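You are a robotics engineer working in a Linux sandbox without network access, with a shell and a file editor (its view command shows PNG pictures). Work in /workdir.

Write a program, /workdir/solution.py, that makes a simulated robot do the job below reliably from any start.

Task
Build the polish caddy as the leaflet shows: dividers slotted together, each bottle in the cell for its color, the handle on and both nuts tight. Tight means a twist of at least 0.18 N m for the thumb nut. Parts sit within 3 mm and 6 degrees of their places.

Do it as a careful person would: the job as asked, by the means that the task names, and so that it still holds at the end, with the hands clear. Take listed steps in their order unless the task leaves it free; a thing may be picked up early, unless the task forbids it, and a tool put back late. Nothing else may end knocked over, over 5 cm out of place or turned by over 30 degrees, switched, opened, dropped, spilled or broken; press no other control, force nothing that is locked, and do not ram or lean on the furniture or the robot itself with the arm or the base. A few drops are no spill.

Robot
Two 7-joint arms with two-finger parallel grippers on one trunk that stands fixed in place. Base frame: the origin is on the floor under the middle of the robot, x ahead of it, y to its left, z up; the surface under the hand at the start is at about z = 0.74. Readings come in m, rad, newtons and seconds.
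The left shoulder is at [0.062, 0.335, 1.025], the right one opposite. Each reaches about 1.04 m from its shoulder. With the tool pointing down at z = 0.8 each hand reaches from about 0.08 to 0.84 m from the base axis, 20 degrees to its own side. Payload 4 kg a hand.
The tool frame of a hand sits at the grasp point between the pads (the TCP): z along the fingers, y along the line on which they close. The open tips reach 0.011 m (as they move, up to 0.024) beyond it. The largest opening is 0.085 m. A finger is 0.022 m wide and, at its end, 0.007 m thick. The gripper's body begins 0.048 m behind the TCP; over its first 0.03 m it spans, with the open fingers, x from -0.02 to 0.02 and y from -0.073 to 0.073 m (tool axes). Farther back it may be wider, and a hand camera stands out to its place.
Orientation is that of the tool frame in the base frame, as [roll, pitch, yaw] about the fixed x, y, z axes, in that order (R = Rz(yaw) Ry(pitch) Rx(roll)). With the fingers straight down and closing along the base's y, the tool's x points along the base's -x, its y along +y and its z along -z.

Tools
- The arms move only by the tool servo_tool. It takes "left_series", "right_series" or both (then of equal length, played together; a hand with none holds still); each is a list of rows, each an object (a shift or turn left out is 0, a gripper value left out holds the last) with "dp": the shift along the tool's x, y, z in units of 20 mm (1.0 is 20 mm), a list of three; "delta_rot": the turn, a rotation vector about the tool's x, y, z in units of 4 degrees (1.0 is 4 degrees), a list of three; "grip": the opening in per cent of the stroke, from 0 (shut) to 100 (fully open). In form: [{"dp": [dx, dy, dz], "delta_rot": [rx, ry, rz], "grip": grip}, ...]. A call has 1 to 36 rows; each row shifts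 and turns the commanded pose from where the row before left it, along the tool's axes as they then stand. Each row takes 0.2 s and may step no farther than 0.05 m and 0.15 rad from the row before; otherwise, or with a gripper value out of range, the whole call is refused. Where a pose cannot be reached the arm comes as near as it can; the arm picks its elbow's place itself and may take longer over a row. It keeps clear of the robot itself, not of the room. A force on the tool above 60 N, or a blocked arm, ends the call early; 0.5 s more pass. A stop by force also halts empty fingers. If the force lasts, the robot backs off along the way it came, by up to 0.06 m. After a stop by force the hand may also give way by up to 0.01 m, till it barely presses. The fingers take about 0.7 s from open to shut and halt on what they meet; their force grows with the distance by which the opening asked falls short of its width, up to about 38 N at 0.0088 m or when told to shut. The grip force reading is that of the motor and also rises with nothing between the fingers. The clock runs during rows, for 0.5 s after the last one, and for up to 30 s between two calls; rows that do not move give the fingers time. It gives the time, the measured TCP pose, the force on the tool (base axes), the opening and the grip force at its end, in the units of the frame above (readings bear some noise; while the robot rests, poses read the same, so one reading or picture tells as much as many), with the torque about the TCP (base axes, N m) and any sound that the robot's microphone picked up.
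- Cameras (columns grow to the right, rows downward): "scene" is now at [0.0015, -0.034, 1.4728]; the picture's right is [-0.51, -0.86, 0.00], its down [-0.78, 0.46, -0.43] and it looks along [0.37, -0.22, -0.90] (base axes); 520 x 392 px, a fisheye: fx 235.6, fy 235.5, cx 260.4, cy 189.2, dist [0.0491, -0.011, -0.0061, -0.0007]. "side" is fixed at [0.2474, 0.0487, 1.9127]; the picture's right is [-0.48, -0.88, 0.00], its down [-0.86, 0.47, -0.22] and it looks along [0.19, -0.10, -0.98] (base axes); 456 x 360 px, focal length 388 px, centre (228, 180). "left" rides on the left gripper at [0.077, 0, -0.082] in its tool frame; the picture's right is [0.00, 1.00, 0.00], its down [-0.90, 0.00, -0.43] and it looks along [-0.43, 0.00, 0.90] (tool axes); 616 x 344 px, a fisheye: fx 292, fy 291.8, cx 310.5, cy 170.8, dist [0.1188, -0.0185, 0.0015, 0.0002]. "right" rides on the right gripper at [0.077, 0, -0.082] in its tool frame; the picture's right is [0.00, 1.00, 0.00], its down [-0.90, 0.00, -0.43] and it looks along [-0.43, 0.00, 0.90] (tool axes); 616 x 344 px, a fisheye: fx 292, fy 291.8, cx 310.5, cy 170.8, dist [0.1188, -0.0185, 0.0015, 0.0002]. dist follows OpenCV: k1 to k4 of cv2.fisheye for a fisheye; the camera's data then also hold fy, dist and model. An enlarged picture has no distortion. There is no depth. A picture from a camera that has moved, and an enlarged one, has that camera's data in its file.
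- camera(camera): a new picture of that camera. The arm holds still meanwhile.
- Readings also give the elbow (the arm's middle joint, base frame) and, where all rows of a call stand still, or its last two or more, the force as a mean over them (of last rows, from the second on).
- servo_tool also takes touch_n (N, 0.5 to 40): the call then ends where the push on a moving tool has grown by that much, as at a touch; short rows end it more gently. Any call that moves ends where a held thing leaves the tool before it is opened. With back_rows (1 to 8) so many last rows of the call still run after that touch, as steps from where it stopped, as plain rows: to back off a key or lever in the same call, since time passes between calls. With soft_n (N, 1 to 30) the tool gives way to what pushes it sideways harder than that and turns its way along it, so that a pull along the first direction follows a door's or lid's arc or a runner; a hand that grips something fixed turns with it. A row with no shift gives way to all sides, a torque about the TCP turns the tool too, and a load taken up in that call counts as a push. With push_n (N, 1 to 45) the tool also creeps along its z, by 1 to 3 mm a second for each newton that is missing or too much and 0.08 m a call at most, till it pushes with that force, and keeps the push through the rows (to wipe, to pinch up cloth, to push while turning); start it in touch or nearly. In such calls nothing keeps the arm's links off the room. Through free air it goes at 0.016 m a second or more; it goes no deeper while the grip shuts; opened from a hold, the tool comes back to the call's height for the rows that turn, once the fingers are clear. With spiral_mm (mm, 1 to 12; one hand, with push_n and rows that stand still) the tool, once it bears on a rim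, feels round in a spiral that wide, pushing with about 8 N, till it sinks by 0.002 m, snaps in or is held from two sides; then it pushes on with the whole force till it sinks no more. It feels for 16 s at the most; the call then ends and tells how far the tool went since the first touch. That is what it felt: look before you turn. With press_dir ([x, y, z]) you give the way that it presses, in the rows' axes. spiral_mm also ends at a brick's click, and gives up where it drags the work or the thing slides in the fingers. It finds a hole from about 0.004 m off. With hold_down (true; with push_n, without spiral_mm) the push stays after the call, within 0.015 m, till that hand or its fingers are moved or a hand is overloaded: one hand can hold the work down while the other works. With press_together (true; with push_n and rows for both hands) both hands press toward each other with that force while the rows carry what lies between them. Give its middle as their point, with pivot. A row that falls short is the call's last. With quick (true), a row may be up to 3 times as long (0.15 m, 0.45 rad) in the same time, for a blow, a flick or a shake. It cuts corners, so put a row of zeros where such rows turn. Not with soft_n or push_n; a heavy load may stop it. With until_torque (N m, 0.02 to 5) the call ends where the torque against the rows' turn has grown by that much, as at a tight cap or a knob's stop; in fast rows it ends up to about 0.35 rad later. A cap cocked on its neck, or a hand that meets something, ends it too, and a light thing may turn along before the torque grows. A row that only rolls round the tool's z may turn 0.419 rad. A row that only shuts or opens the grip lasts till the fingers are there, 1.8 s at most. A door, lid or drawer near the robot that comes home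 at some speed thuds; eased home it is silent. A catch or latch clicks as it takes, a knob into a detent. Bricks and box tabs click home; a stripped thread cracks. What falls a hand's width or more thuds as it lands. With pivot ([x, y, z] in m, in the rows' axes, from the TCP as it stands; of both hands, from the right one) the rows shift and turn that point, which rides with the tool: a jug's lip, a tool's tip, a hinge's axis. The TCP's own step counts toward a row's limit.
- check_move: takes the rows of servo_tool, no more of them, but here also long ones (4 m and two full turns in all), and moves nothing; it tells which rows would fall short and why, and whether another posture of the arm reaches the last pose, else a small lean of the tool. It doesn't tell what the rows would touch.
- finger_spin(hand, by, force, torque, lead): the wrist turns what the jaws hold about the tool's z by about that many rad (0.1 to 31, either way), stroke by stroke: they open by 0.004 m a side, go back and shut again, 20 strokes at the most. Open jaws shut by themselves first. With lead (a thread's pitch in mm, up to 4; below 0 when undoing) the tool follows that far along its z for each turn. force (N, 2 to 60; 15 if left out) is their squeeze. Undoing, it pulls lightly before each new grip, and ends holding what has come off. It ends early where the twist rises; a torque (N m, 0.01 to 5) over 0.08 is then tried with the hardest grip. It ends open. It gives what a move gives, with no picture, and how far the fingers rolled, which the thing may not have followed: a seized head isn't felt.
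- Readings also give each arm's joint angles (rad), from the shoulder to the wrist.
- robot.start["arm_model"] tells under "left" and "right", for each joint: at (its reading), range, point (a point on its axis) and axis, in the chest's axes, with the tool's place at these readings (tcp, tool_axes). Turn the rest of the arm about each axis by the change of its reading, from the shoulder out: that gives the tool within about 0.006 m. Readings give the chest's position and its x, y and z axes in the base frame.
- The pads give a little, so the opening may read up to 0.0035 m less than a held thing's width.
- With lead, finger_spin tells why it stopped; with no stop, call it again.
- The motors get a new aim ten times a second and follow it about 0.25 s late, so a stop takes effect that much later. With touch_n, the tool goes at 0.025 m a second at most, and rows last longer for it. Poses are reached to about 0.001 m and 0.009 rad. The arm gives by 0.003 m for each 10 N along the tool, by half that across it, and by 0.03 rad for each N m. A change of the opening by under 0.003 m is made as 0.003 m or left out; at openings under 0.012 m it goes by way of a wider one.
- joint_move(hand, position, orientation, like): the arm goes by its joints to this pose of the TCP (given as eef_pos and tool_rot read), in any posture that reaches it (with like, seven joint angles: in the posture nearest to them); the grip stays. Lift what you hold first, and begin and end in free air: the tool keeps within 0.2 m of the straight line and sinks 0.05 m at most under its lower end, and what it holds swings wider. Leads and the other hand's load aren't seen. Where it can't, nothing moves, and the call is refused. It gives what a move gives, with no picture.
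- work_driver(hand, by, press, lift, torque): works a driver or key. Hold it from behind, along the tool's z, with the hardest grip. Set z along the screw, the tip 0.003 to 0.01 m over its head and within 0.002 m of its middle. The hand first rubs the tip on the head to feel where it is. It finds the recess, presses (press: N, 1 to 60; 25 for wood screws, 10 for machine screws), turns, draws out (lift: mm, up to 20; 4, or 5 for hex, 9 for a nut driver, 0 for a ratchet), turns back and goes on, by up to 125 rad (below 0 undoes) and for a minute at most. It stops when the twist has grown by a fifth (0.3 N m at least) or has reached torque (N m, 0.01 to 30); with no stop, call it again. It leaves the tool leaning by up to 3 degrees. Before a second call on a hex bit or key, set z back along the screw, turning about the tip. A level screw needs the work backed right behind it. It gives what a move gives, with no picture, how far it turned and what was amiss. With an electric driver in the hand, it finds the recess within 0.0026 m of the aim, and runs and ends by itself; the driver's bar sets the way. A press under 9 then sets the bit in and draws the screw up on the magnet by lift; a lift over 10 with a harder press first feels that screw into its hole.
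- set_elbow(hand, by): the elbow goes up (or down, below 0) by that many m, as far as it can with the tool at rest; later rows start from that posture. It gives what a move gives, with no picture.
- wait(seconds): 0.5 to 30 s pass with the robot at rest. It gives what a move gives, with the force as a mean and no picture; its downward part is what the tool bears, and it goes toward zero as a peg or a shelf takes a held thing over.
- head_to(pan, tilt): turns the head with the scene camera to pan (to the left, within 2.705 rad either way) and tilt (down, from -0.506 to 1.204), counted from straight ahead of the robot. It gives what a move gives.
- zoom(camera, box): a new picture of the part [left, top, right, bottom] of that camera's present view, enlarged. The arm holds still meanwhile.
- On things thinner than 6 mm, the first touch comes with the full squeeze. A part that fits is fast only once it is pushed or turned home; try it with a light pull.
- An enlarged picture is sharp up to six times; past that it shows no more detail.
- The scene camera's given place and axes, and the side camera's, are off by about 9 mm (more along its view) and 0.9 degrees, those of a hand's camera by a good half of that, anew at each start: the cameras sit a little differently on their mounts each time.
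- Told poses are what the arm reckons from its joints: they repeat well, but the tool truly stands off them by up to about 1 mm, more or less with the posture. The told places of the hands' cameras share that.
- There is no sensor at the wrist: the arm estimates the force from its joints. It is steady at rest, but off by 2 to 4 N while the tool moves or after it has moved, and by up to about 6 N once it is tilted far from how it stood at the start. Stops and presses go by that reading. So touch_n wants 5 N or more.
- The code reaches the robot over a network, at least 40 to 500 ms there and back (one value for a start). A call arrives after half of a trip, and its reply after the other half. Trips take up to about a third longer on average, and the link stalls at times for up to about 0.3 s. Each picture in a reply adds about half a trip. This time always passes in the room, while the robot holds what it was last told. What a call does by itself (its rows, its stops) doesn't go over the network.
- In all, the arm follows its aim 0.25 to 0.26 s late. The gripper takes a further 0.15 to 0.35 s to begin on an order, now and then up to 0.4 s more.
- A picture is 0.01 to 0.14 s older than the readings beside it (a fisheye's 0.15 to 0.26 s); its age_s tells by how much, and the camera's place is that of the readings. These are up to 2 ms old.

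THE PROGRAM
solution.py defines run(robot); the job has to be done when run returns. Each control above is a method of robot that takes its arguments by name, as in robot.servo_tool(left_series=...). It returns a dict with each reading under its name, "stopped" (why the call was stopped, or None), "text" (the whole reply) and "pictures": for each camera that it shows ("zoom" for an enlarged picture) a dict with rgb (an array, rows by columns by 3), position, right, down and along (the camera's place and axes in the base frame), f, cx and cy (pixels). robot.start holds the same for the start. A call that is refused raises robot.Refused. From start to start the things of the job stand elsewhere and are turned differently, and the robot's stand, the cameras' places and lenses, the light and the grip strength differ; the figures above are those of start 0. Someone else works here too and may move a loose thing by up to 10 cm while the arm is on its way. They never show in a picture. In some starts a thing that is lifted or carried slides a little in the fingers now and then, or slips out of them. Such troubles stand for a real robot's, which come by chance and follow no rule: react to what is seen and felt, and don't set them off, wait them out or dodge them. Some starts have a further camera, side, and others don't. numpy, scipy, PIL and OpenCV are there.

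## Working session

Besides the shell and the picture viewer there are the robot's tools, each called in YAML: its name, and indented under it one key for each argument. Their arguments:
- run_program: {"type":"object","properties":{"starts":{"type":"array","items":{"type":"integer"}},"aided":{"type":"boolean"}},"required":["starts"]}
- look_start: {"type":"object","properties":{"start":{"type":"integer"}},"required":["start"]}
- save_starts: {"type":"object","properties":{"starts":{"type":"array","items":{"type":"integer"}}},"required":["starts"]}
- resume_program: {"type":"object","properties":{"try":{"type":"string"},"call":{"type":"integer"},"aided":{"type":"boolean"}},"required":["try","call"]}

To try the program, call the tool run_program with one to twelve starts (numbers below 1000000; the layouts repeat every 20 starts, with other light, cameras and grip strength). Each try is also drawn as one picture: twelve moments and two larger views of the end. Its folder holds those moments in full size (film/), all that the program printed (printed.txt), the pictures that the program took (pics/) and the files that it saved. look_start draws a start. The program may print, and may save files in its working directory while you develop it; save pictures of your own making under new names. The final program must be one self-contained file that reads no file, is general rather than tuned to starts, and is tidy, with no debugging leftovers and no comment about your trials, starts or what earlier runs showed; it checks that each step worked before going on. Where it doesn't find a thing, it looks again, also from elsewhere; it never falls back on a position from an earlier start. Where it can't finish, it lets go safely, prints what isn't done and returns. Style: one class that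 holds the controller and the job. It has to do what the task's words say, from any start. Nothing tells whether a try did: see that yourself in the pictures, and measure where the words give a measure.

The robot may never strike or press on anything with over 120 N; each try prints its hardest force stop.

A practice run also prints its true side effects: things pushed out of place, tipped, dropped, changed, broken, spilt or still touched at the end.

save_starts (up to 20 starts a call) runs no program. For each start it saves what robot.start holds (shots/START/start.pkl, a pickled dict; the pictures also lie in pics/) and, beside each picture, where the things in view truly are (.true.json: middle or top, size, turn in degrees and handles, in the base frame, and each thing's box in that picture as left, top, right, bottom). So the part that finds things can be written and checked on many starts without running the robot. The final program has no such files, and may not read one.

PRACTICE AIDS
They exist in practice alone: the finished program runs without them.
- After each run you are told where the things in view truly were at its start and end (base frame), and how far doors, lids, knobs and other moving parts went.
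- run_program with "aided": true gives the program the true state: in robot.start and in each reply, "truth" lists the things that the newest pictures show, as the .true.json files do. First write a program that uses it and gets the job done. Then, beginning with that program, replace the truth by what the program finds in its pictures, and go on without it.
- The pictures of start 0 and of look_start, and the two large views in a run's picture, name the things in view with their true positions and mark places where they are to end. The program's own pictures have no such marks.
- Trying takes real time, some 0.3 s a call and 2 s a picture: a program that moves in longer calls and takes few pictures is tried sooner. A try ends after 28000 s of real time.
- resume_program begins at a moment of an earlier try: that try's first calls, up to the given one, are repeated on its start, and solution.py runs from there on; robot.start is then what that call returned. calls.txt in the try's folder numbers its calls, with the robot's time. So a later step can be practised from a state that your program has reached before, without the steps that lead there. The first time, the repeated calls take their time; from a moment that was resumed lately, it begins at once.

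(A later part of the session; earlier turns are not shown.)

```bash
cd /workdir; cat src/a_head.py src/b_parts.py src/c_move.py
```

```text
"""Builds the polish caddy: dividers, bottles by colour, handle, two thumb nuts.

Every part is known as a few convex pieces. A part is located by fitting the outline of these
pieces to enlarged pictures; a held part is fitted together with the base that takes it, and the
hand is corrected until the two line up. Lengths are in metres, poses are 4 x 4 matrices.
"""
from copy import copy
from functools import lru_cache, partial
from itertools import product, takewhile
from types import SimpleNamespace as Record

import cv2
import numpy as np
from scipy.ndimage import gaussian_filter1d
from scipy.spatial import ConvexHull
from scipy.spatial.transform import Rotation

MM, DEG = 1e-3, np.pi / 180
HANDS = ("left", "right")
TABLE = 0.74
UPPER_ARM, FOREARM, WRIST, STROKE = 0.4208, 0.3144, 0.3095, 0.085
TINT = np.float32([[1, -0.5, 0.08], [0, 1, 0.08], [-1, -0.5, 0.08]])
COLOURS = {  # as they look on a table of 140 grey
    "table": (140, 140, 140), "marble": (190, 190, 195), "paper": (195, 195, 195), "robot": (30, 30, 30),
    "walnut": (100, 66, 50), "groove": (30, 22, 18), "wood": (162, 141, 106), "brass": (125, 90, 26),
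    "pink": (181, 118, 153), "purple": (74, 35, 116), "blue": (35, 62, 151), "white": (197, 196, 203),
    "black": (19, 18, 18), "red": (137, 30, 31), "orange": (178, 97, 45), "yellow": (193, 174, 67),
    "green": (52, 128, 59), "teal": (38, 135, 141)}
MAP_X, MAP_Y = np.arange(0, 1.2, MM), np.arange(-1, 0.9, MM)
CELL = 4 * MM
GRID_X, GRID_Y = np.arange(0.14, 0.98, CELL), np.arange(-0.85, 0.7, CELL)
THREAD = 1 * MM  # per turn
TIGHT = 0.2  # N m
AIMS = ((0, 0), (-1, 0), (1, 0), (-0.4, 0.7), (-0.4, -0.7), (-2, 0), (2, 0))  # of one try after another, in clearances
SNUG = 8 * MM  # how much wider than a part the fingers open where there is little room
MEETING = (0.45, 0, TABLE + 0.29)  # where one hand passes a part to the other
STEEPEST = 56 * DEG  # the most that a hand leans at a part
MARGINS = (1, 3, 5, 8, 12)  # mm of room round the hand
BACK_ROW = ("pink", "purple", "blue", "white", "black")  # from the left, as seen from the base's FRONT print
FRONT_ROW = ("red", "orange", "yellow", "green", "teal")


def pose(position=(0, 0, 0), turn=(0, 0, 0)):
    """A pose from a position and a rotation vector or matrix."""
    matrix = np.eye(4)
    matrix[:3, :3] = turn if np.ndim(turn) == 2 else Rotation.from_rotvec(turn).as_matrix()
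    matrix[:3, 3] = position
    return matrix


def place(frame, points):
    return np.asarray(points, float) @ frame[:3, :3].T + frame[:3, 3]


def between(first, second):
    """Shift and rotation vector that lead from one pose to another, in the first one's axes."""
    step = np.linalg.inv(first) @ second
    return np.r_[step[:3, 3], Rotation.from_matrix(step[:3, :3]).as_rotvec()]


def wrap(angle, period=2 * np.pi):
    return (angle + period / 2) % period - period / 2


def bearing(vector):
    return np.arctan2(vector[1], vector[0])


def piece(stuff, points):
    """A convex piece of one material."""
    points = np.asarray(points, float)
    planes = np.unique(np.round(ConvexHull(points).equations, 6), axis=0)
    return Record(stuff=stuff, points=points, planes=planes)


def block(stuff, xs, ys, zs, bevel=0.0):
    """A box with bevelled edges, from its ranges in mm."""
    ends = np.sort([xs, ys, zs], axis=1)
    inset = [bevel * (1 - np.eye(3)[k]) for k in range(3 if bevel else 1)]
    corners = [ends[[0, 1, 2], side] + (1 - 2 * np.array(side)) * cut
               for side in np.ndindex(2, 2, 2) for cut in inset]
    return piece(stuff, np.array(corners) * MM)


def lathe(stuff, profile, start=(0, 0, 0), axis=(0, 0, 1), sides=28):
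    """A turned piece, from (radius, distance along the axis) pairs in mm."""
    axis = np.array(axis) / np.linalg.norm(axis)
    across = np.linalg.svd(axis[None])[2][1:]
    angles = np.arange(sides) * 2 * np.pi / sides
    ring = np.c_[np.cos(angles), np.sin(angles)] @ across
    return piece(stuff, np.vstack([start + radius * ring + along * axis for radius, along in profile]) * MM)


def rod(stuff, radius, start, end, sides=16):
    axis = np.subtract(end, start)
    return lathe(stuff, [(radius, 0), (radius, np.linalg.norm(axis))], start, axis, sides)


def stance(position, heading, lean=(0, 0, 0)):
    """A tool pose: fingers down and the camera side at a heading, then leaned by a rotation vector."""
    return pose(position, (Rotation.from_rotvec(lean) * Rotation.from_euler("xz", (np.pi, heading))).as_matrix())


def attitude(tool):
    """Heading and lean of a tool pose."""
    axis = np.array([tool[1, 2], -tool[0, 2], 0])
    lean = axis / max(np.linalg.norm(axis), 1e-9) * np.arctan2(np.linalg.norm(axis), -tool[2, 2])
    return bearing(Rotation.from_rotvec(-lean).apply(tool[:3, 0])), lean


def camera_pose(picture):
    axes = np.column_stack([picture[key] for key in ("right", "down", "along")])
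    return pose(picture["position"], Rotation.from_matrix(axes).as_matrix())


def relief(things, xs, ys):
    """The height of the things' tops above the table, over a grid."""
    heights = np.zeros((len(xs), len(ys)), np.float32)
    for thing in things:
        for part in thing.pieces:
            points, (a, b, c, d) = place(thing.pose, part.points), (part.planes @ np.linalg.inv(thing.pose)).T
            i, j = (slice(*np.searchsorted(line, (ends.min(), ends.max()))) for line, ends in zip((xs, ys), points.T))
            c = np.where(np.abs(c) < 1e-9, 1e-9, c)
            cut = -(a * xs[i, None, None] + b * ys[j, None] + d) / c
            top, bottom = np.where(c > 0, cut, np.inf).min(2), np.where(c > 0, -np.inf, cut).max(2)
            heights[i, j] = np.maximum(heights[i, j], np.where(top > bottom, top - TABLE, 0))
    return heights


def widen(image, cells):
    return cv2.dilate(image, cv2.getStructuringElement(cv2.MORPH_ELLIPSE, (2 * cells + 1,) * 2))


def moved(pieces, frame):
    return [Record(stuff=part.stuff, points=place(frame, part.points), planes=part.planes @ np.linalg.inv(frame))
            for part in pieces]


def play(shift, turn):
    """How far a pose may be off along (mm) and about (degrees) its own axes."""
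    return np.r_[np.broadcast_to(shift, 3) * MM, np.broadcast_to(turn, 3) * DEG]


def cloud(pieces, spacing):
    """Points on the surfaces of the pieces."""
    clouds = []
    for part in pieces:
        lines = [np.linspace(ends.min(), ends.max(), int(np.ptp(ends) / spacing) + 2) for ends in part.points.T]
        grid = np.stack(np.meshgrid(*lines), 3).reshape(-1, 3)
        depth = (grid @ part.planes[:, :3].T + part.planes[:, 3]).max(1)
        clouds.append(grid[(depth < 0.3 * MM) & (depth > -0.7 * spacing)])
    return np.vstack(clouds)


def samples(pieces, count, height=np.inf):
    """For each main material of the pieces, so many points on it, up to a height."""
    stuffs = sorted({part.stuff for part in pieces})
    clouds = {stuff: cloud([part for part in pieces if part.stuff == stuff], CELL) for stuff in stuffs}
    clouds = {stuff: points[points[:, 2] < height] for stuff, points in clouds.items()}
    return {stuff: np.random.default_rng(0).permutation(points)[:count] for stuff, points in clouds.items()
            if len(points) > 0.15 * sum(map(len, clouds.values()))}


def skin(pieces, count):
    """Points spread evenly over the pieces, and the normals there."""
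    hulls = [ConvexHull(part.points) for part in pieces]
    facets = np.vstack([hull.points[hull.simplices] for hull in hulls])
    areas = np.linalg.norm(np.cross(facets[:, 1] - facets[:, 0], facets[:, 2] - facets[:, 0]), axis=1)
    drawn = np.searchsorted(np.cumsum(areas), (np.arange(count) + 0.5) * areas.sum() / count)
    shares = np.random.default_rng(0).dirichlet((1, 1, 1), count)
    return np.einsum("nk,nkc->nc", shares, facets[drawn]), np.vstack([hull.equations for hull in hulls])[drawn, :3]


def lifted(frame, height):
    return pose((0, 0, height)) @ frame


def about(point, turn):
    """A turn about a point."""
    return pose(point, turn) @ pose(np.negative(point))


def spins(count, span=2 * np.pi, first=0.0):
    """Poses turned about z in even steps."""
    return [pose(turn=(0, 0, first + span * k / count)) for k in range(count)]


def climb(score, frame, size):
    """Slides and turns a pose on the table while its score rises."""
    best = score(frame)
    for step in np.repeat([16 * MM, 8 * MM, 4 * MM], 6):
        for x, y, turn in np.vstack([np.eye(3), -np.eye(3)]) * (step, step, step / max(size, 0.1)):
            trial = pose(frame[:3, 3] + (x, y, 0), pose(turn=(0, 0, turn))[:3, :3] @ frame[:3, :3])
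            if (value := score(trial)) > best:
                best, frame = value, trial
    return frame


def corners(pieces):
    points = np.vstack([part.points for part in pieces])
    return points[ConvexHull(points).vertices]


def flat(frame, height=TABLE):
    """This pose, set level at a height."""
    return pose((*frame[:2, 3], height), (0, 0, bearing(frame[:3, 0])))


def bedded(frame, hull):
    """This pose, laid on the table with one of its axes upright if it is nearly so, or if it dips into the table."""
    up = frame[:3, np.abs(frame[2, :3]).argmax()]
    turn, gap = np.cross(up * np.sign(up[2]), (0, 0, 1)), place(frame, hull)[:, 2].min() - TABLE
    if gap > -3 * MM and (gap > 3 * MM or np.linalg.norm(turn) > np.sin(8 * DEG)):
        return frame
    frame = about(place(frame, hull.mean(0)), turn / np.sinc(np.arccos(min(abs(up[2]), 1)) / np.pi)) @ frame
    return lifted(frame, TABLE - place(frame, hull)[:, 2].min())


def base_pieces():
    """Marble plate with its walnut frame and two studs; x runs along it, the front is at -y."""
    pieces = [block("marble", (-168, 168), (-47.5, 47.5), (0, 14), 0.5)]
    for side in (-1, 1):
        pieces.append(block("walnut", (-107.5, 107.5), (43.5 * side, 47.5 * side), (14, 38), 0.4))
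        pieces.append(block("walnut", (103.5 * side, 107.5 * side), (-43.5, 43.5), (14, 38), 0.4))
        for ends in ((-103.5, -62), (-58, -22), (-18, 18), (22, 58), (62, 103.5)):
            pieces.append(block("walnut", ends, (38.7 * side, 43.5 * side), (14, 38), 0.4))
        for ends in ((-38.5, -2), (2, 38.5)):
            pieces.append(block("walnut", (98.6 * side, 103.5 * side), ends, (14, 38), 0.4))
        pieces += [block("groove", (x - 2, x + 2), (43.3 * side, 43.5 * side), (14, 37)) for x in (-60, -20, 20, 60)]
        pieces.append(block("groove", (103.3 * side, 103.5 * side), (-2, 2), (14, 37)))
        pieces.append(lathe("brass", [(2.9, 14), (2.9, 30), (1.9, 31)], (150 * side, 0, 0)))
    return pieces


def leaflet_pieces():
    """A sheet that leans back toward +y."""
    corners = [(x, y + back, z) for x in (-210, 210) for y, z in ((0, 2), (151, 264)) for back in (0, 2)]
    return [piece("paper", np.array(corners) * MM)]


def rack_pieces():
    rails = [block("wood", (-105, 105), (row + 2 * side, row + 8 * side), (8, 20), 0.4)
             for row in (-50, 0, 50) for side in (-1, 1)]
    return [block("wood", (-110, 110), (-70, 70), (0, 8), 0.4)] + rails


def strip_pieces():
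    pegs = [rod("wood", 3, (x, 0, 8), (x, 0, 20)) for x in (-150, 150)]
    return [block("wood", (-170, 170), (-25, 25), (0, 8), 0.4)] + pegs


def long_divider_pieces():
    pieces = [block("wood", (-103, 103), (-1.5, 1.5), (0, 19))]
    for left, right in ((-103, -62), (-58, -22), (-18, 18), (22, 58), (62, 103)):
        corners = [(left, 19), (right, 19), (left, 35.5), (right, 35.5),
                   (left + 1.8 * (left > -100), 38), (right - 1.8 * (right < 100), 38)]
        pieces.append(piece("wood", [np.array([x, y, z]) * MM for x, z in corners for y in (-1.5, 1.5)]))
    return pieces


def short_divider_pieces():
    legs = [block("wood", (2 * side, 43 * side), (-1.5, 1.5), (0, 19)) for side in (-1, 1)]
    return legs + [block("wood", (-43, 43), (-1.5, 1.5), (19, 38))]


def bottle_pieces(colour):
    return [lathe(colour, [(13.5, 0), (15.8, 1.2), (16.5, 3.5), (16.5, 34), (14.5, 38), (8.6, 42)]),
            lathe("brass", [(8.6, 42), (8.6, 47)]), lathe(colour, [(8.6, 47), (8, 76), (7, 77)])]


def handle_pieces():
    pieces = [lathe("walnut", [(7, -50), (8.9, -48), (8.9, 48), (7, 50)], (0, 0, 125), (1, 0, 0))]
    bend = [(96 + 20 * np.cos(a), 105 + 20 * np.sin(a)) for a in np.linspace(0, np.pi / 2, 4)]
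    line = np.array([(x, 0, z) for x, z in [(116, 4)] + bend + [(50, 125)]])
    for side in (-1, 1):
        pieces.append(block("brass", (110.3 * side, 163.5 * side), (-10.9, 10.9), (0, 4), 0.3))
        pieces += [rod("brass", 2.8, a * (side, 1, 1), b * (side, 1, 1)) for a, b in zip(line, line[1:])]
    return pieces


def nut_pieces():
    return [lathe("brass", [(7.8, 0), (7.8, 5)]), lathe("brass", [(12.3, 5), (13.3, 6), (13.3, 15), (12.3, 16)])]


def fingertips(width):
    """How far the fingers reach past the TCP at this opening, in mm."""
    return np.sqrt(57 ** 2 - (width / 2 / MM - 5.5) ** 2) - 32.5


@lru_cache(maxsize=200)
def gripper_pieces(width):
    """The hand in its tool frame, at this opening."""
    gap, tip = width / 2 / MM, fingertips(width)
    pieces = [block("robot", (-20, 20), (-73, 73), (-90, -48)), block("robot", (-36, 36), (-38, 38), (-140, -80)),
              block("robot", (-58, 97), (-17, 17), (-124, -85)), block("robot", (-46, 46), (-46, 46), (-300, -140))]
    finger = ((11.5, 7.5, (tip - 6, tip)), (11.5, 14, (tip - 38, tip - 6)), (20, 38, (-48, tip - 36)))
    return pieces + [block("robot", (-half, half), (gap * side, (gap + thick) * side), span)
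                     for side in (-1, 1) for half, thick, span in finger]


@lru_cache(maxsize=None)
def hand_cloud(width):
    return np.vstack([cloud([part], max(3 * MM, np.ptp(part.points, axis=0).max() / 18))
                      for part in gripper_pieces(width)])


def clashes(points, width, margin):
    """Tells whether any of these points in the tool frame comes this close to the hand."""
    points = np.c_[points, np.ones(len(points))]
    return any(((points @ solid.planes.T).max(1) < margin).any() for solid in gripper_pieces(width))


def grasp(width, point, pad, pitch=0, roll=0):
    """A hold on a part where it is this wide: the pads, this far past the TCP, meet a point of it (mm, degrees)."""
    lean = pose(turn=(roll * DEG, 0, 0)) @ pose(turn=(0, pitch * DEG, 0))
    return Record(width=width * MM, pose=stance(np.multiply(point, MM), 0) @ lean @ pose((0, 0, -pad * MM)), toll=0)


def pinch(width, point, roll=0):
    """A line across a part, along its y or rolled from there, whose ends the pads can hold (mm, degrees)."""
    return Record(width=width * MM, point=np.multiply(point, MM), axis=(0, np.cos(roll * DEG), np.sin(roll * DEG)))


def divider_grasps(half, seats):
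    """By the faces from above, at these places; and the lines across its faces and from edge to edge."""
    faces = [pinch(3, (x, 0, z)) for x in np.linspace(8 - half, half - 8, half // 12 + 1) for z in (7, 31)]
    edges = [pinch(38, (x, 0, 19), 90) for x in np.linspace(2 - half, half - 2, half // 6 + 1)]
< truncated lines 328-333 >
... on the table in one of these postures, or sits on another thing, at an offset."""
    return Record(name=name, pieces=pieces, postures=postures, on=on, offset=offset, pose=None, former=None, **more)


def make_parts(rack, strip):
    """The parts in the leaflet's order.

    goal: the part's pose on the base. depth: how far it slides in. landing: how far above it comes to rest.
    grasps: the ways to hold it for that. stops: how it can be put down. spares: ways to turn it from stop to stop.
    pinches: where else it can be held. slack: how much wider the fingers come for it.
    give: how far it may shift and turn in them. clearance: how closely it has to be lined up.
    """
    def part(name, kind, pieces, goal, turn=0.0, landing=0.0, sweep=(pose(),), stops=(), spares=(), **more):
        return make_thing(name, pieces, kind=kind, goal=pose(np.multiply(goal, MM), (0, 0, turn)), landing=landing,
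                          sweep=sweep, stops=stops, spares=list(spares), threaded=False, done=False, **more)

    def lying(middle, radius):
        return [turn @ pose((-middle, 0, radius), (0, 90 * DEG, 0)) for turn in spins(8)]

    divider = dict(on=rack, symmetries=spins(2), depth=24 * MM, slack=21 * MM, give=play((5, 0.7, 3), (1, 8, 0.5)),
                   clearance=0.5 * MM)
    bottle = dict(postures=[pose()], stops=[pose()] + lying(35 * MM, 16.5 * MM), symmetries=spins(24), depth=38 * MM,
                  slack=33 * MM, give=play((5, 0.7, 5), (3, 5, 0.5)), clearance=2 * MM,
                  grasps=[grasp(16.6, (0, 0, 64), 13, pitch) for pitch in (-45, -30, -15, 0, 10, 20, 30, 40, 50)],
                  spares=[grasp(width, (0, 0, z), 14, side * pitch) for side in (-1, 1) for width, z, pitch in
                          ((16.6, 64, 68), (16.6, 64, 90), (16.6, 64, 112), (33, 20, 45), (33, 20, 90), (33, 14, 135))],
                  pinches=[pinch(16.6, (0, 0, z)) for z in (56, 66, 75)] + [pinch(33, (0, 0, z)) for z in (5, 18, 31)]
                  + [pinch(77, (0, 0, 38.5), 90)])
    handle = dict(on=strip, offset=pose((0, 0, 0.008)), symmetries=spins(2), depth=17 * MM, slack=32 * MM,
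                  give=play((5, 0.7, 5), (3, 3, 0.5)), clearance=0.8 * MM,
                  grasps=[grasp(17.6, (0, 0, 125), 3, pitch, roll) for pitch in (-20, 0, 20) for roll in (-20, 0, 20)],
                  pinches=[pinch(17.6, (x, 0, 125), roll) for x in (-45, -20, 20, 45) for roll in range(0, 180, 15)])
    nut = dict(postures=[pose()], stops=[pose(), pose((0, 0, 16 * MM), (0, np.pi, 0))] + lying(10 * MM, 13.3 * MM),
               symmetries=spins(36), sweep=spins(3, 75 * DEG, -25 * DEG), depth=13 * MM, landing=6.5 * MM,
               slack=29 * MM, give=play((4, 0.7, 0.5), 0.5), clearance=1.2 * MM,
               grasps=[grasp(26.2, (0, 0, 11.5), 18, -15)],
               spares=[grasp(26.2, (side * x, 0, z), pad, side * pitch) for side in (-1, 1) for x, z, pad, pitch in
                       ((-4.5, 17.5, 12, 45), (0, 10.5, 15, 90), (-4.5, -1.5, 12, 135), (0, 9, 18, 180))]
               + [grasp(16, (0, 0, 8), 17, 0, 90)], pinches=[pinch(26.2, (0, 0, 10.5)), pinch(16, (0, 0, 8), 90)])
    return [
        part("long divider", "divider", long_divider_pieces(), (0, 0, 14), offset=pose((0, 0.05, 0.008)),
             **divider, **divider_grasps(103, [40])),
        *(part(f"short divider {k + 1}", "divider", short_divider_pieces(), (40 * k - 60, 0, 14), np.pi / 2,
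               offset=pose((0.058 * (-1) ** k, -0.05 * (k // 2), 0.008)), **divider, **divider_grasps(43, [-19, 19]))
          for k in range(4)),
        *(part(f"{colour} bottle", "bottle", bottle_pieces(colour), (40 * k - 80, y, 14), **bottle)
          for row, y in ((BACK_ROW, 20), (FRONT_ROW, -20)) for k, colour in enumerate(row)),
        part("handle", "handle", handle_pieces(), (0, 0, 14), **handle),
        *(part(f"nut {k + 1}", "nut", nut_pieces(), (x, 0, 18), **nut) for k, x in enumerate((150, -150)))]


class CaddyBuilder:
    def __init__(self, robot):
        self.robot, self.state = robot, robot.start
        self.base = make_thing("base", base_pieces(), spins(30, np.pi))
        self.rack = make_thing("rack", rack_pieces(), spins(30, np.pi, -np.pi))
        self.strip = make_thing("handle's stand", strip_pieces(), spins(45, np.pi))
        self.leaflet = make_thing("leaflet", leaflet_pieces(), spins(24, 120 * DEG, -150 * DEG))
        self.parts = make_parts(self.rack, self.strip)
        self.things, self.held, self.before, self.balked, self.bounds, self.settled = {}, {}, [], [], None, True
        self.lenses = dict(robot.start["pictures"])
        self.mounts = {hand: np.linalg.inv(self.tool(hand)) @ camera_pose(self.lenses[hand]) for hand in HANDS}
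        self.mounts["scene"] = pose()
        self.shoulders, self.senses = {}, {}
        for hand in HANDS:
            arm = robot.start["arm_model"][hand]
            self.shoulders[hand] = np.add(arm["point"][1], robot.start["chest position"])
            self.senses[hand] = -np.sign(np.dot(arm["axis"][6], arm["tool_axes"][2]))

    # ---- Moving the arms ----

    def call(self, control, **arguments):
        reply = getattr(self.robot, control)(**arguments)
        self.settled = control in ("wait", "zoom", "camera")
        if "left_eef_pos" in reply:
            self.state = reply
            for hand, grip in list(self.held.items()):
                grip.part.pose = self.tool(hand) @ grip.hold
                if reply[hand + "_width"] < grip.grasp.width / 2:
                    self.forget(self.held.pop(hand).part)
        return reply

    def tool(self, hand):
        turn = Rotation.from_euler("xyz", self.state[hand + "_tool_rot"])
        return pose(self.state[hand + "_eef_pos"], turn.as_matrix())

    def outward(self, hand, tool):
        """From the shoulder to the wrist."""
        return place(tool, (0, 0, -WRIST)) - self.shoulders[hand]

    def twist(self, hand, tool):
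        """Roughly the angle of the last joint at this pose."""
        return wrap(attitude(tool)[0] - bearing(self.outward(hand, tool)))

    def reaches(self, hand, tool):
        """Tells whether the arm gets to a pose with its elbow up and its wrist not bent too far."""
        span = self.outward(hand, tool)
        length = np.linalg.norm(span)
        if not 0.26 < length < UPPER_ARM + FOREARM - 0.018:
            return False
        dip = np.arccos((length ** 2 + FOREARM ** 2 - UPPER_ARM ** 2) / (2 * length * FOREARM))
        slope = np.arcsin(span[2] / length) - dip
        forearm = np.r_[np.cos(slope) * span[:2] / np.hypot(*span[:2]), np.sin(slope)]
        return forearm @ tool[:3, 2] > np.cos(108 * DEG)

    def within_reach(self, hand, tool):
        """This pose, drawn toward the shoulder as far as needed."""
        for _ in range(50):
            if self.reaches(hand, tool):
                break
            span = self.outward(hand, tool) * (1, 1, 0)
            tool = pose(span * (-0.01 if np.linalg.norm(span) > 0.3 else 0.01) / np.linalg.norm(span)) @ tool
        return tool

    def follow(self, hand, poses, stride=0.045, origin=None, **options):
        """Leads the tool straight from pose to pose; tells whether nothing stopped it.

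        The way counts from where the tool is, or from the pose last asked of it: then a tool that
        is held fast builds up no strain.
        """
        marks = [self.tool(hand) if origin is None else origin]
        for goal in poses:
            start, step = marks[-1], between(marks[-1], goal)
            count = int(max(np.linalg.norm(step[:3]) / stride, np.linalg.norm(step[3:]) / 0.145)) + 1
            marks += [start @ pose(*np.split(step * k / count, 2)) for k in range(1, count + 1)]
        steps = [between(a, b) for a, b in zip(marks, marks[1:])]
        rows = [{"dp": (step[:3] / 0.02).tolist(), "delta_rot": (step[3:] / (4 * DEG)).tolist()} for step in steps]
        for first in range(0, len(rows), 36):
            if self.call("servo_tool", **{hand + "_series": rows[first:first + 36]}, **options)["stopped"]:
                return False
        return True

    def move(self, hand, goal, stride=0.03, **options):
        return self.follow(hand, [goal], stride, **options)

    def swing(self, hand, goal):
        """Poses from here to the goal: the wrist goes round the shoulder, and the last joint stays in its range."""
        def polar(tool):
            span = self.outward(hand, tool)
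            return np.r_[np.hypot(*span[:2]), bearing(span), span[2], self.twist(hand, tool), attitude(tool)[1]]

        start, end = polar(self.tool(hand)), polar(goal)
        joint = self.senses[hand] * self.state[hand + "_joint angles"][6]
        start[3] = joint + wrap(start[3] - joint)
        change = end - start
        way = np.linalg.norm(change[:3] * (1, max(start[0], end[0]), 1))
        count = int(max(way / 0.04, (abs(change[1] + change[3]) + np.linalg.norm(change[4:])) / 0.135)) + 2
        return [stance(self.shoulders[hand] + (radius * np.cos(side), radius * np.sin(side), z), side + twist, lean)
                @ pose((0, 0, WRIST)) for radius, side, z, twist, *lean in np.linspace(start, end, count)]

    def grip(self, hand, width):
        """Drives the fingers to an opening and gives the one that they reach."""
        rows = [{"grip": float(np.clip(width / STROKE * 100, 0, 100))}]
        return self.call("servo_tool", **{hand + "_series": rows})[hand + "_width"]

    def vantage(self, hand, point, side, tilt, distance):
        """The tool pose in which the hand's camera looks at a point from a bearing, tilted off the vertical."""
        toward = np.array([np.cos(side) * np.sin(tilt), np.sin(side) * np.sin(tilt), np.cos(tilt)])
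        squint = np.arccos(self.mounts[hand][2, 2])
        tool = stance((0, 0, 0), side, (tilt - squint) * np.array([-np.sin(side), np.cos(side), 0]))
        return self.within_reach(hand, pose(point + distance * toward - place(tool, self.mounts[hand][:3, 3])) @ tool)

    def rest_pose(self, hand):
        """Beside the work, with the camera on the middle of the table."""
        middle = np.array([0.5, -0.05, TABLE])
        away = np.array([0.38, 0.6 if hand == "left" else -0.62, 1.15]) - middle
        distance = np.linalg.norm(away)
        return self.vantage(hand, middle, bearing(away), np.arccos(away[2] / distance), distance)

    def terrain(self, without, margins):
        """Height maps in mm of everything but one thing, grown by each of these margins."""
        heights = relief([thing for thing in self.things.values() if thing is not without], MAP_X, MAP_Y) / MM
        return [widen(np.uint8(np.minimum(heights + (heights > 0) * margin / 2, 255)), margin) for margin in margins]

    @staticmethod
    def headroom(heights, points):
        """How far each of these points stays above a height map."""
        cells = np.clip((points[:, :2] - (MAP_X[0], MAP_Y[0])) / MM, 0, np.subtract(heights.shape, 1)).astype(int)
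        return points[:, 2] - TABLE - heights[cells[:, 0], cells[:, 1]] * MM

    def skyline(self, without=None):
        """A height map to stay above under way: over any bottle, and over the handle while its place is unknown."""
        return np.maximum(self.terrain(without, [25])[0], 80 if "handle" in self.things else 150)

    def travel(self, hand, goal):
        """Straight up, over everything in the way and straight down to the goal; tells whether the hand got there."""
        grip = self.held.get(hand)
        points = hand_cloud(round(self.state[hand + "_width"], 3))
        if grip:
            points = np.vstack([points, place(grip.hold, cloud(grip.part.pieces, 4 * MM))])
        heights, path = self.skyline(grip and grip.part), self.swing(hand, goal)
        level = max(tool[2, 3] - self.headroom(heights, place(tool, points)).min() for tool in path) + 8 * MM
        path = [self.within_reach(hand, lifted(tool, max(level - tool[2, 3], 0))) for tool in path]
        there = ((level < self.tool(hand)[2, 3] or self.move(hand, path[0])) and self.follow(hand, path[1:])
                 and (level < goal[2, 3] or self.move(hand, goal)) and self.is_at(hand, goal))
        if not there and grip is self.held.get(hand):
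            self.balked.append(goal)
        return there

    def is_at(self, hand, goal):
        return (np.abs(between(self.tool(hand), goal)) < play(12, 4)).all()

    def rest(self, hand):
        """Takes a hand out of the way, with its elbow up and, if empty, its fingers out of its camera's sight."""
        goal = self.rest_pose(hand)
        for _ in range(2):
            if not self.is_at(hand, goal):
                self.travel(hand, goal)
        if abs(self.state[hand + "_joint angles"][2]) > 40 * DEG and self.tool(hand)[2, 3] > goal[2, 3] - 0.05:
            side = bearing(self.outward(hand, goal)) * (1 if hand == "right" else -1)
            self.call("joint_move", hand=hand, position=goal[:3, 3].tolist(),
                      orientation=Rotation.from_matrix(goal[:3, :3]).as_euler("xyz").tolist(),
                      like=[side, 0.4, 0, 1.3, 0, 1.3, self.senses[hand] * self.twist(hand, goal)])
        if hand not in self.held and self.state[hand + "_width"] < STROKE - 5 * MM:
            self.grip(hand, STROKE)

    # ---- Taking pictures ----

    def camera(self, name):
        return (camera_pose(self.lenses[name]) if name == "scene" else self.tool(name)) @ self.mounts[name]

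    def look(self, name, points, margin):
        """An enlarged picture of these points and of this much around them."""
        if not self.settled:
            self.call("wait", seconds=0.5)
        lens = self.lenses[name]
        local = place(np.linalg.inv(self.camera(name)), np.reshape(points, (-1, 3)))
        aside = np.maximum(np.linalg.norm(local[:, :2], axis=1, keepdims=True), 1e-9)
        angle = np.minimum(np.arctan2(aside, local[:, 2:]), 1.3)
        angle *= 1 + (lens.get("dist", 0) * angle ** np.array([2, 4, 6, 8])).sum(1, keepdims=True)
        uv = (lens["cx"], lens["cy"]) + lens["f"] * angle * local[:, :2] / aside
        border = lens["f"] * margin / np.linalg.norm(local, axis=1, keepdims=True)
        size = np.array(lens["rgb"].shape[1::-1])
        low, high = np.clip([(uv - border).min(0), (uv + border).max(0)], 0, size)
        span = int(np.clip((high - low).max(), size[0] / 7, size[1]))
        corner = np.clip(np.round((low + high - span) / 2), 0, size - span).astype(int)
        picture = self.call("zoom", camera=name, box=[*corner.tolist(), *(corner + span).tolist()])["pictures"]["zoom"]
        arms = [Record(pose=self.tool(hand), pieces=gripper_pieces(self.state[hand + "_width"])) for hand in HANDS]
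        return Record(name=name, rgb=picture["rgb"], f=picture["f"], centre=np.array([picture["cx"], picture["cy"]]),
                      blur=max(1.0, picture["f"] / lens["f"] / 6), pose=self.camera(name), play=play((3, 3, 7), 0.3),
                      arms=arms, weight=1, mount=None, tints=None)
```

```bash
cd /workdir; sed -n 105,120p src/b_parts.py; cat src/g_plan.py
```

```text
    return Record(width=width * MM, point=np.multiply(point, MM), axis=(0, np.cos(roll * DEG), np.sin(roll * DEG)))


def divider_grasps(half, seats):
    """By the faces from above, at these places; and the lines across its faces and from edge to edge."""
    faces = [pinch(3, (x, 0, z)) for x in np.linspace(8 - half, half - 8, half // 12 + 1) for z in (7, 31)]
    edges = [pinch(38, (x, 0, 19), 90) for x in np.linspace(2 - half, half - 2, half // 6 + 1)]
    return dict(grasps=[grasp(3, (x, 0, 29), 14, pitch) for x in seats for pitch in range(-40, 41, 10)],
                pinches=faces + edges)


def make_thing(name, pieces, postures=(), on=None, offset=None, **more):
    """Something that stands on the table in one of these postures, or sits on another thing, at an offset."""
    return Record(name=name, pieces=pieces, postures=postures, on=on, offset=offset, pose=None, former=None, **more)



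    # ---- Choosing hands and grasps ----

    def effort(self, hand, tool, maps, width):
        """How awkward a tool pose is; infinite where the hand cannot get."""
        if -tool[2, 2] < np.cos(STEEPEST) or (twist := abs(self.twist(hand, tool))) > 165 * DEG:
            return np.inf
        if not (self.reaches(hand, tool) and self.reaches(hand, lifted(tool, 0.1))):
            return np.inf
        points = place(tool, hand_cloud(round(width, 3)))
        room = max(margin * (self.headroom(heights, points).min() > 0) for margin, heights in zip(MARGINS, maps))
        lean, stretch = np.arccos(min(-tool[2, 2], 1)), np.linalg.norm(self.outward(hand, tool)) / (UPPER_ARM + FOREARM)
        balks = sum((np.abs(between(tool, other)) < play(90, 12)).all() for other in self.balked)
        return (lean / 0.4) ** 2 + (twist / 2.2) ** 4 + 3 * stretch ** 20 + 16 / room + 8 * balks if room else np.inf

    def options(self, part, frame, maps, grasps, slack, sweep=(pose(),)):
        """For each hand and grasp that can be at a part in this pose, the least effort and the symmetry giving it."""
        found = {}
        for hand, way in product(HANDS, grasps):
            efforts = [max(self.effort(hand, tool, maps, way.width + slack) for tool in frame @ turn @ sweep @ way.pose)
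                       for turn in part.symmetries]
            if (effort := min(efforts) + way.toll) < np.inf:
                found[hand, id(way)] = Record(hand=hand, grasp=way, effort=effort,
                                              turn=part.symmetries[np.argmin(efforts)])
        return found

    def improvise(self, part, heights):
        """Grasps for a part as it lies: at each pinch, square to it or more upright, and as deep as there is room."""
        ways, points = [], cloud(part.pieces, CELL)
        for line, side, pitch in product(part.pinches, (-1, 1), (0, -20, 20, -40, 40)):
            across, width = side * part.pose[:3, :3] @ line.axis, round(line.width + part.slack, 3)
            slope = np.arcsin(np.clip(across[2], -1, 1))
            for slant in np.unique(np.clip(slope * np.array([0, 0.5, 1]), -25 * DEG, 25 * DEG)):
                turn = Rotation.from_euler("xz", (slope - slant, bearing(across) - np.pi / 2)).as_matrix()
                pad = fingertips(width) - line.width / 2 / MM * abs(np.sin(slant))
                tool = pose(place(part.pose, line.point), turn) @ grasp(0, (0, 0, 0), pad, pitch).pose
                for depth in (8, 4, 2, 1, 0) if -tool[2, 2] > np.cos(STEEPEST) else ():
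                    hold = np.linalg.inv(part.pose) @ tool @ pose((0, 0, depth * MM))
                    if (self.headroom(heights, place(part.pose @ hold, hand_cloud(width))).min() > 0.2 * MM
                            and not clashes(place(np.linalg.inv(hold), points), width, 1.5 * MM)):
                        ways.append(Record(width=line.width, pose=hold, toll=5 + 40 * slant ** 2 + 12 / (1 + depth)))
                        break
        return ways

    @staticmethod
    def pair(takes, puts):
        """The hand and grasp that suit both ends of a carry best."""
        plans = [Record(hand=take.hand, grasp=take.grasp, turn=take.turn, put=put, effort=take.effort + put.effort)
                 for key, take in takes.items() if (put := puts.get(key))]
        return min(plans, key=lambda plan: plan.effort, default=Record(effort=np.inf))

    @staticmethod
    def offer(puts, key, **put):
        if key not in puts or put["effort"] < puts[key].effort:
            puts[key] = Record(**put)

    def free_spots(self, part):
        """Places on the bare table with room for a part, nearest to it first."""
        room = cv2.distanceTransform(np.uint8(relief(self.others(part), GRID_X, GRID_Y) == 0), cv2.DIST_L2, 5) * CELL
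        spots = {(GRID_X[i], GRID_Y[j], TABLE): room[i, j] for i in range(0, 150, 8) for j in range(0, len(GRID_Y), 8)
                 if (self.bounds @ (GRID_X[i], GRID_Y[j], 1)).max() < -0.02}
        needed = min(np.ptp(corners(part.pieces), axis=0).max() / 2 + 0.06, 0.8 * max(spots.values()))
        roomy = [spot for spot in spots if spots[spot] >= needed]
        return sorted(roomy, key=lambda spot: np.linalg.norm(spot - part.pose[:3, 3]))

    def add_stops(self, part, maps, takes, puts):
        """Adds the ways on that lead over up to three stops on the table, and as a last resort any stop at all."""
        spots, points = self.free_spots(part), place(part.pose, corners(part.pieces))
        postures = [*part.stops, pose(-np.r_[points.mean(0)[:2], points[:, 2].min() - 0.01]) @ part.pose]
        frames = [pose(spot) @ posture for spot in spots[::len(spots) // 10 + 1] for posture in postures]
        grasps = {id(way): way for way in part.grasps + part.spares + [take.grasp for take in takes.values()]}.values()
        stops = [(frame, self.options(part, frame, maps, grasps, SNUG)) for frame in frames]
        for frame, options in stops * 3:
            onward = min(self.pair(options, puts).effort + 10, 200)
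            for key, option in options.items():
                self.offer(puts, key, effort=option.effort + onward, stop=frame @ option.turn, partner=None)

    def add_handovers(self, part, maps, takes, puts):
        """Adds the ways on in which the other hand takes the part over, the two hands pointing down in a V."""
        for (key, take), put, turn in product(takes.items(), list(puts.values()), part.symmetries):
            tools = {take.hand: take.grasp.pose, put.hand: turn @ put.grasp.pose}
            if len(tools) < 2 or not -0.35 < tools["left"][:3, 2] @ tools["right"][:3, 2] < 0.5:
                continue
            widths = {way.hand: round(way.grasp.width + SNUG, 3) for way in (take, put)}
            points = place(np.linalg.inv(tools["left"]) @ tools["right"], hand_cloud(widths["right"]))
            if clashes(points, widths["left"], 4 * MM):
                continue
            left, right = (tools[hand][:3, 2] for hand in HANDS)
            upright = Rotation.align_vectors([(0, 1, 0), (0, 0, -1)], [right - left, right + left])[0].as_matrix()
            for spin in spins(3, 90 * DEG, -30 * DEG):
                frame = pose(MEETING) @ spin @ pose(turn=upright) @ pose(-(tools["left"] + tools["right"])[:3, 3] / 2)
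                effort = sum(self.effort(hand, frame @ tools[hand], maps, widths[hand]) for hand in HANDS)
                self.offer(puts, key, effort=effort + put.effort + 20, stop=frame,
                           partner=Record(hand=put.hand, grasp=put.grasp, turn=turn))

    def plan(self, part, aside):
        """How to carry a part on: to its place or, where no one grasp will do, to the other hand or to a stop."""
        maps = self.terrain(part, MARGINS)
        takes = {(hand, id(grip.grasp)): Record(hand=hand, grasp=grip.grasp, effort=0, turn=pose())
                 for hand, grip in self.held.items()}
        takes = takes or self.options(part, part.pose, maps, part.grasps + part.spares, part.slack)
        puts = self.options(part, self.base.pose @ part.goal, maps, part.grasps, SNUG, part.sweep)
        puts = {key: Record(**vars(put), stop=None) for key, put in puts.items() if not aside}
        if self.pair(takes, puts).effort > 30 and not part.threaded:
            if not self.held:
                more = self.options(part, part.pose, maps, self.improvise(part, maps[0]), part.slack)
                takes.update(sorted(more.items(), key=lambda item: item[1].effort)[:30])
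            if not part.stops:
                self.add_handovers(part, maps, takes, puts)
            self.add_stops(part, maps, takes, puts)
        return self.pair(takes, puts)

    def shifts(self, part, points, maps):
        """Level ways and distances by which a part can slide to where there is room for the fingers, best first."""
        def room(shift):
            return min(sum(self.headroom(maps[-1], pair + shift).min() > -MM for pair in fingers), 4)

        def outside(spots):
            return (self.bounds @ (*spots.mean(0)[:2], 1)).max()

        fingers, found, bare = [], [], self.terrain(part, [0])[0]
        for line in part.pinches:
            if abs((across := part.pose[:3, :3] @ line.axis)[2]) < 0.75:
                lowest = place(part.pose, line.point) - (0, 0, abs(across[2]) * line.width / 2)
                fingers.append(lowest + np.outer((-1, 1), across * (1, 1, 0)) * (line.width / 2 + 0.01))
        length = np.linalg.svd(points - points.mean(0), full_matrices=False)[2][0]
        sunk, limit = min(self.headroom(bare, points).min(), 0) - 2 * MM, max(outside(points), 0.03)
        for turn, axis in product(spins(24), (length, (part.on or self.rack).pose[:3, 0])):
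            way, merits = turn[:3, :3] @ (np.cos(bearing(axis)), np.sin(bearing(axis)), 0), {}
            for distance in np.arange(10, 140, 5) * MM:
                if self.headroom(bare, spots := points + distance * way).min() < sunk or outside(spots) > limit:
                    break
                merits[distance] = room(distance * way) - 10 * distance + 2 * abs(way @ length)
            found += [(merits[distance], way, distance) for distance in sorted(merits, key=merits.get)[::-3][:3]]
        return [shift[1:] for shift in sorted(found, key=lambda shift: -shift[0])]

    def plan_stroke(self, part):
        """How shut fingers can push a part from behind to more room; None where they cannot."""
        maps, points = self.terrain(part, MARGINS), place(part.pose, cloud(part.pieces, 2 * MM))
        for way, distance in self.shifts(part, points[::len(points) // 500 + 1], maps):
            strokes = []
            for aside, turn in product(np.arange(-12, 13, 4) * MM, np.arange(4) * np.pi / 2):
                track = stance(points.mean(0), bearing(way)) @ pose((0, aside, 0))
                along, across, _ = place(np.linalg.inv(track), points).T
                rear = points[(np.abs(across) < 0.012) & (along < along[np.abs(across) < 0.012].min() + 5 * MM)]
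                start = (*place(track, (along[np.abs(across) < 0.012].min() - 0.018, 0, 0))[:2], rear[:, 2].min() + 0.02)
                path = [stance(start + step * way, bearing(way) + turn) for step in np.linspace(0, distance + 0.01, 12)]
                short = 0.5 * MM - min(self.headroom(maps[0], place(tool, hand_cloud(0))).min() for tool in path)
                path = [lifted(tool, max(short, 0)) for tool in path]
                if (path[0][2, 3] - fingertips(0) * MM < rear[:, 2].max() - 2 * MM
                        and not clashes(place(np.linalg.inv(path[0]), points), 0, 2 * MM)):
                    strokes += [Record(hand=hand, path=path, way=way, effort=400 * (abs(aside) + max(short, 0))
                                       + max(self.effort(hand, tool, maps, 0) for tool in path)) for hand in HANDS]
            best = min(strokes, key=lambda stroke: stroke.effort, default=None)
            if best and best.effort < np.inf:
                return best
        return None
```

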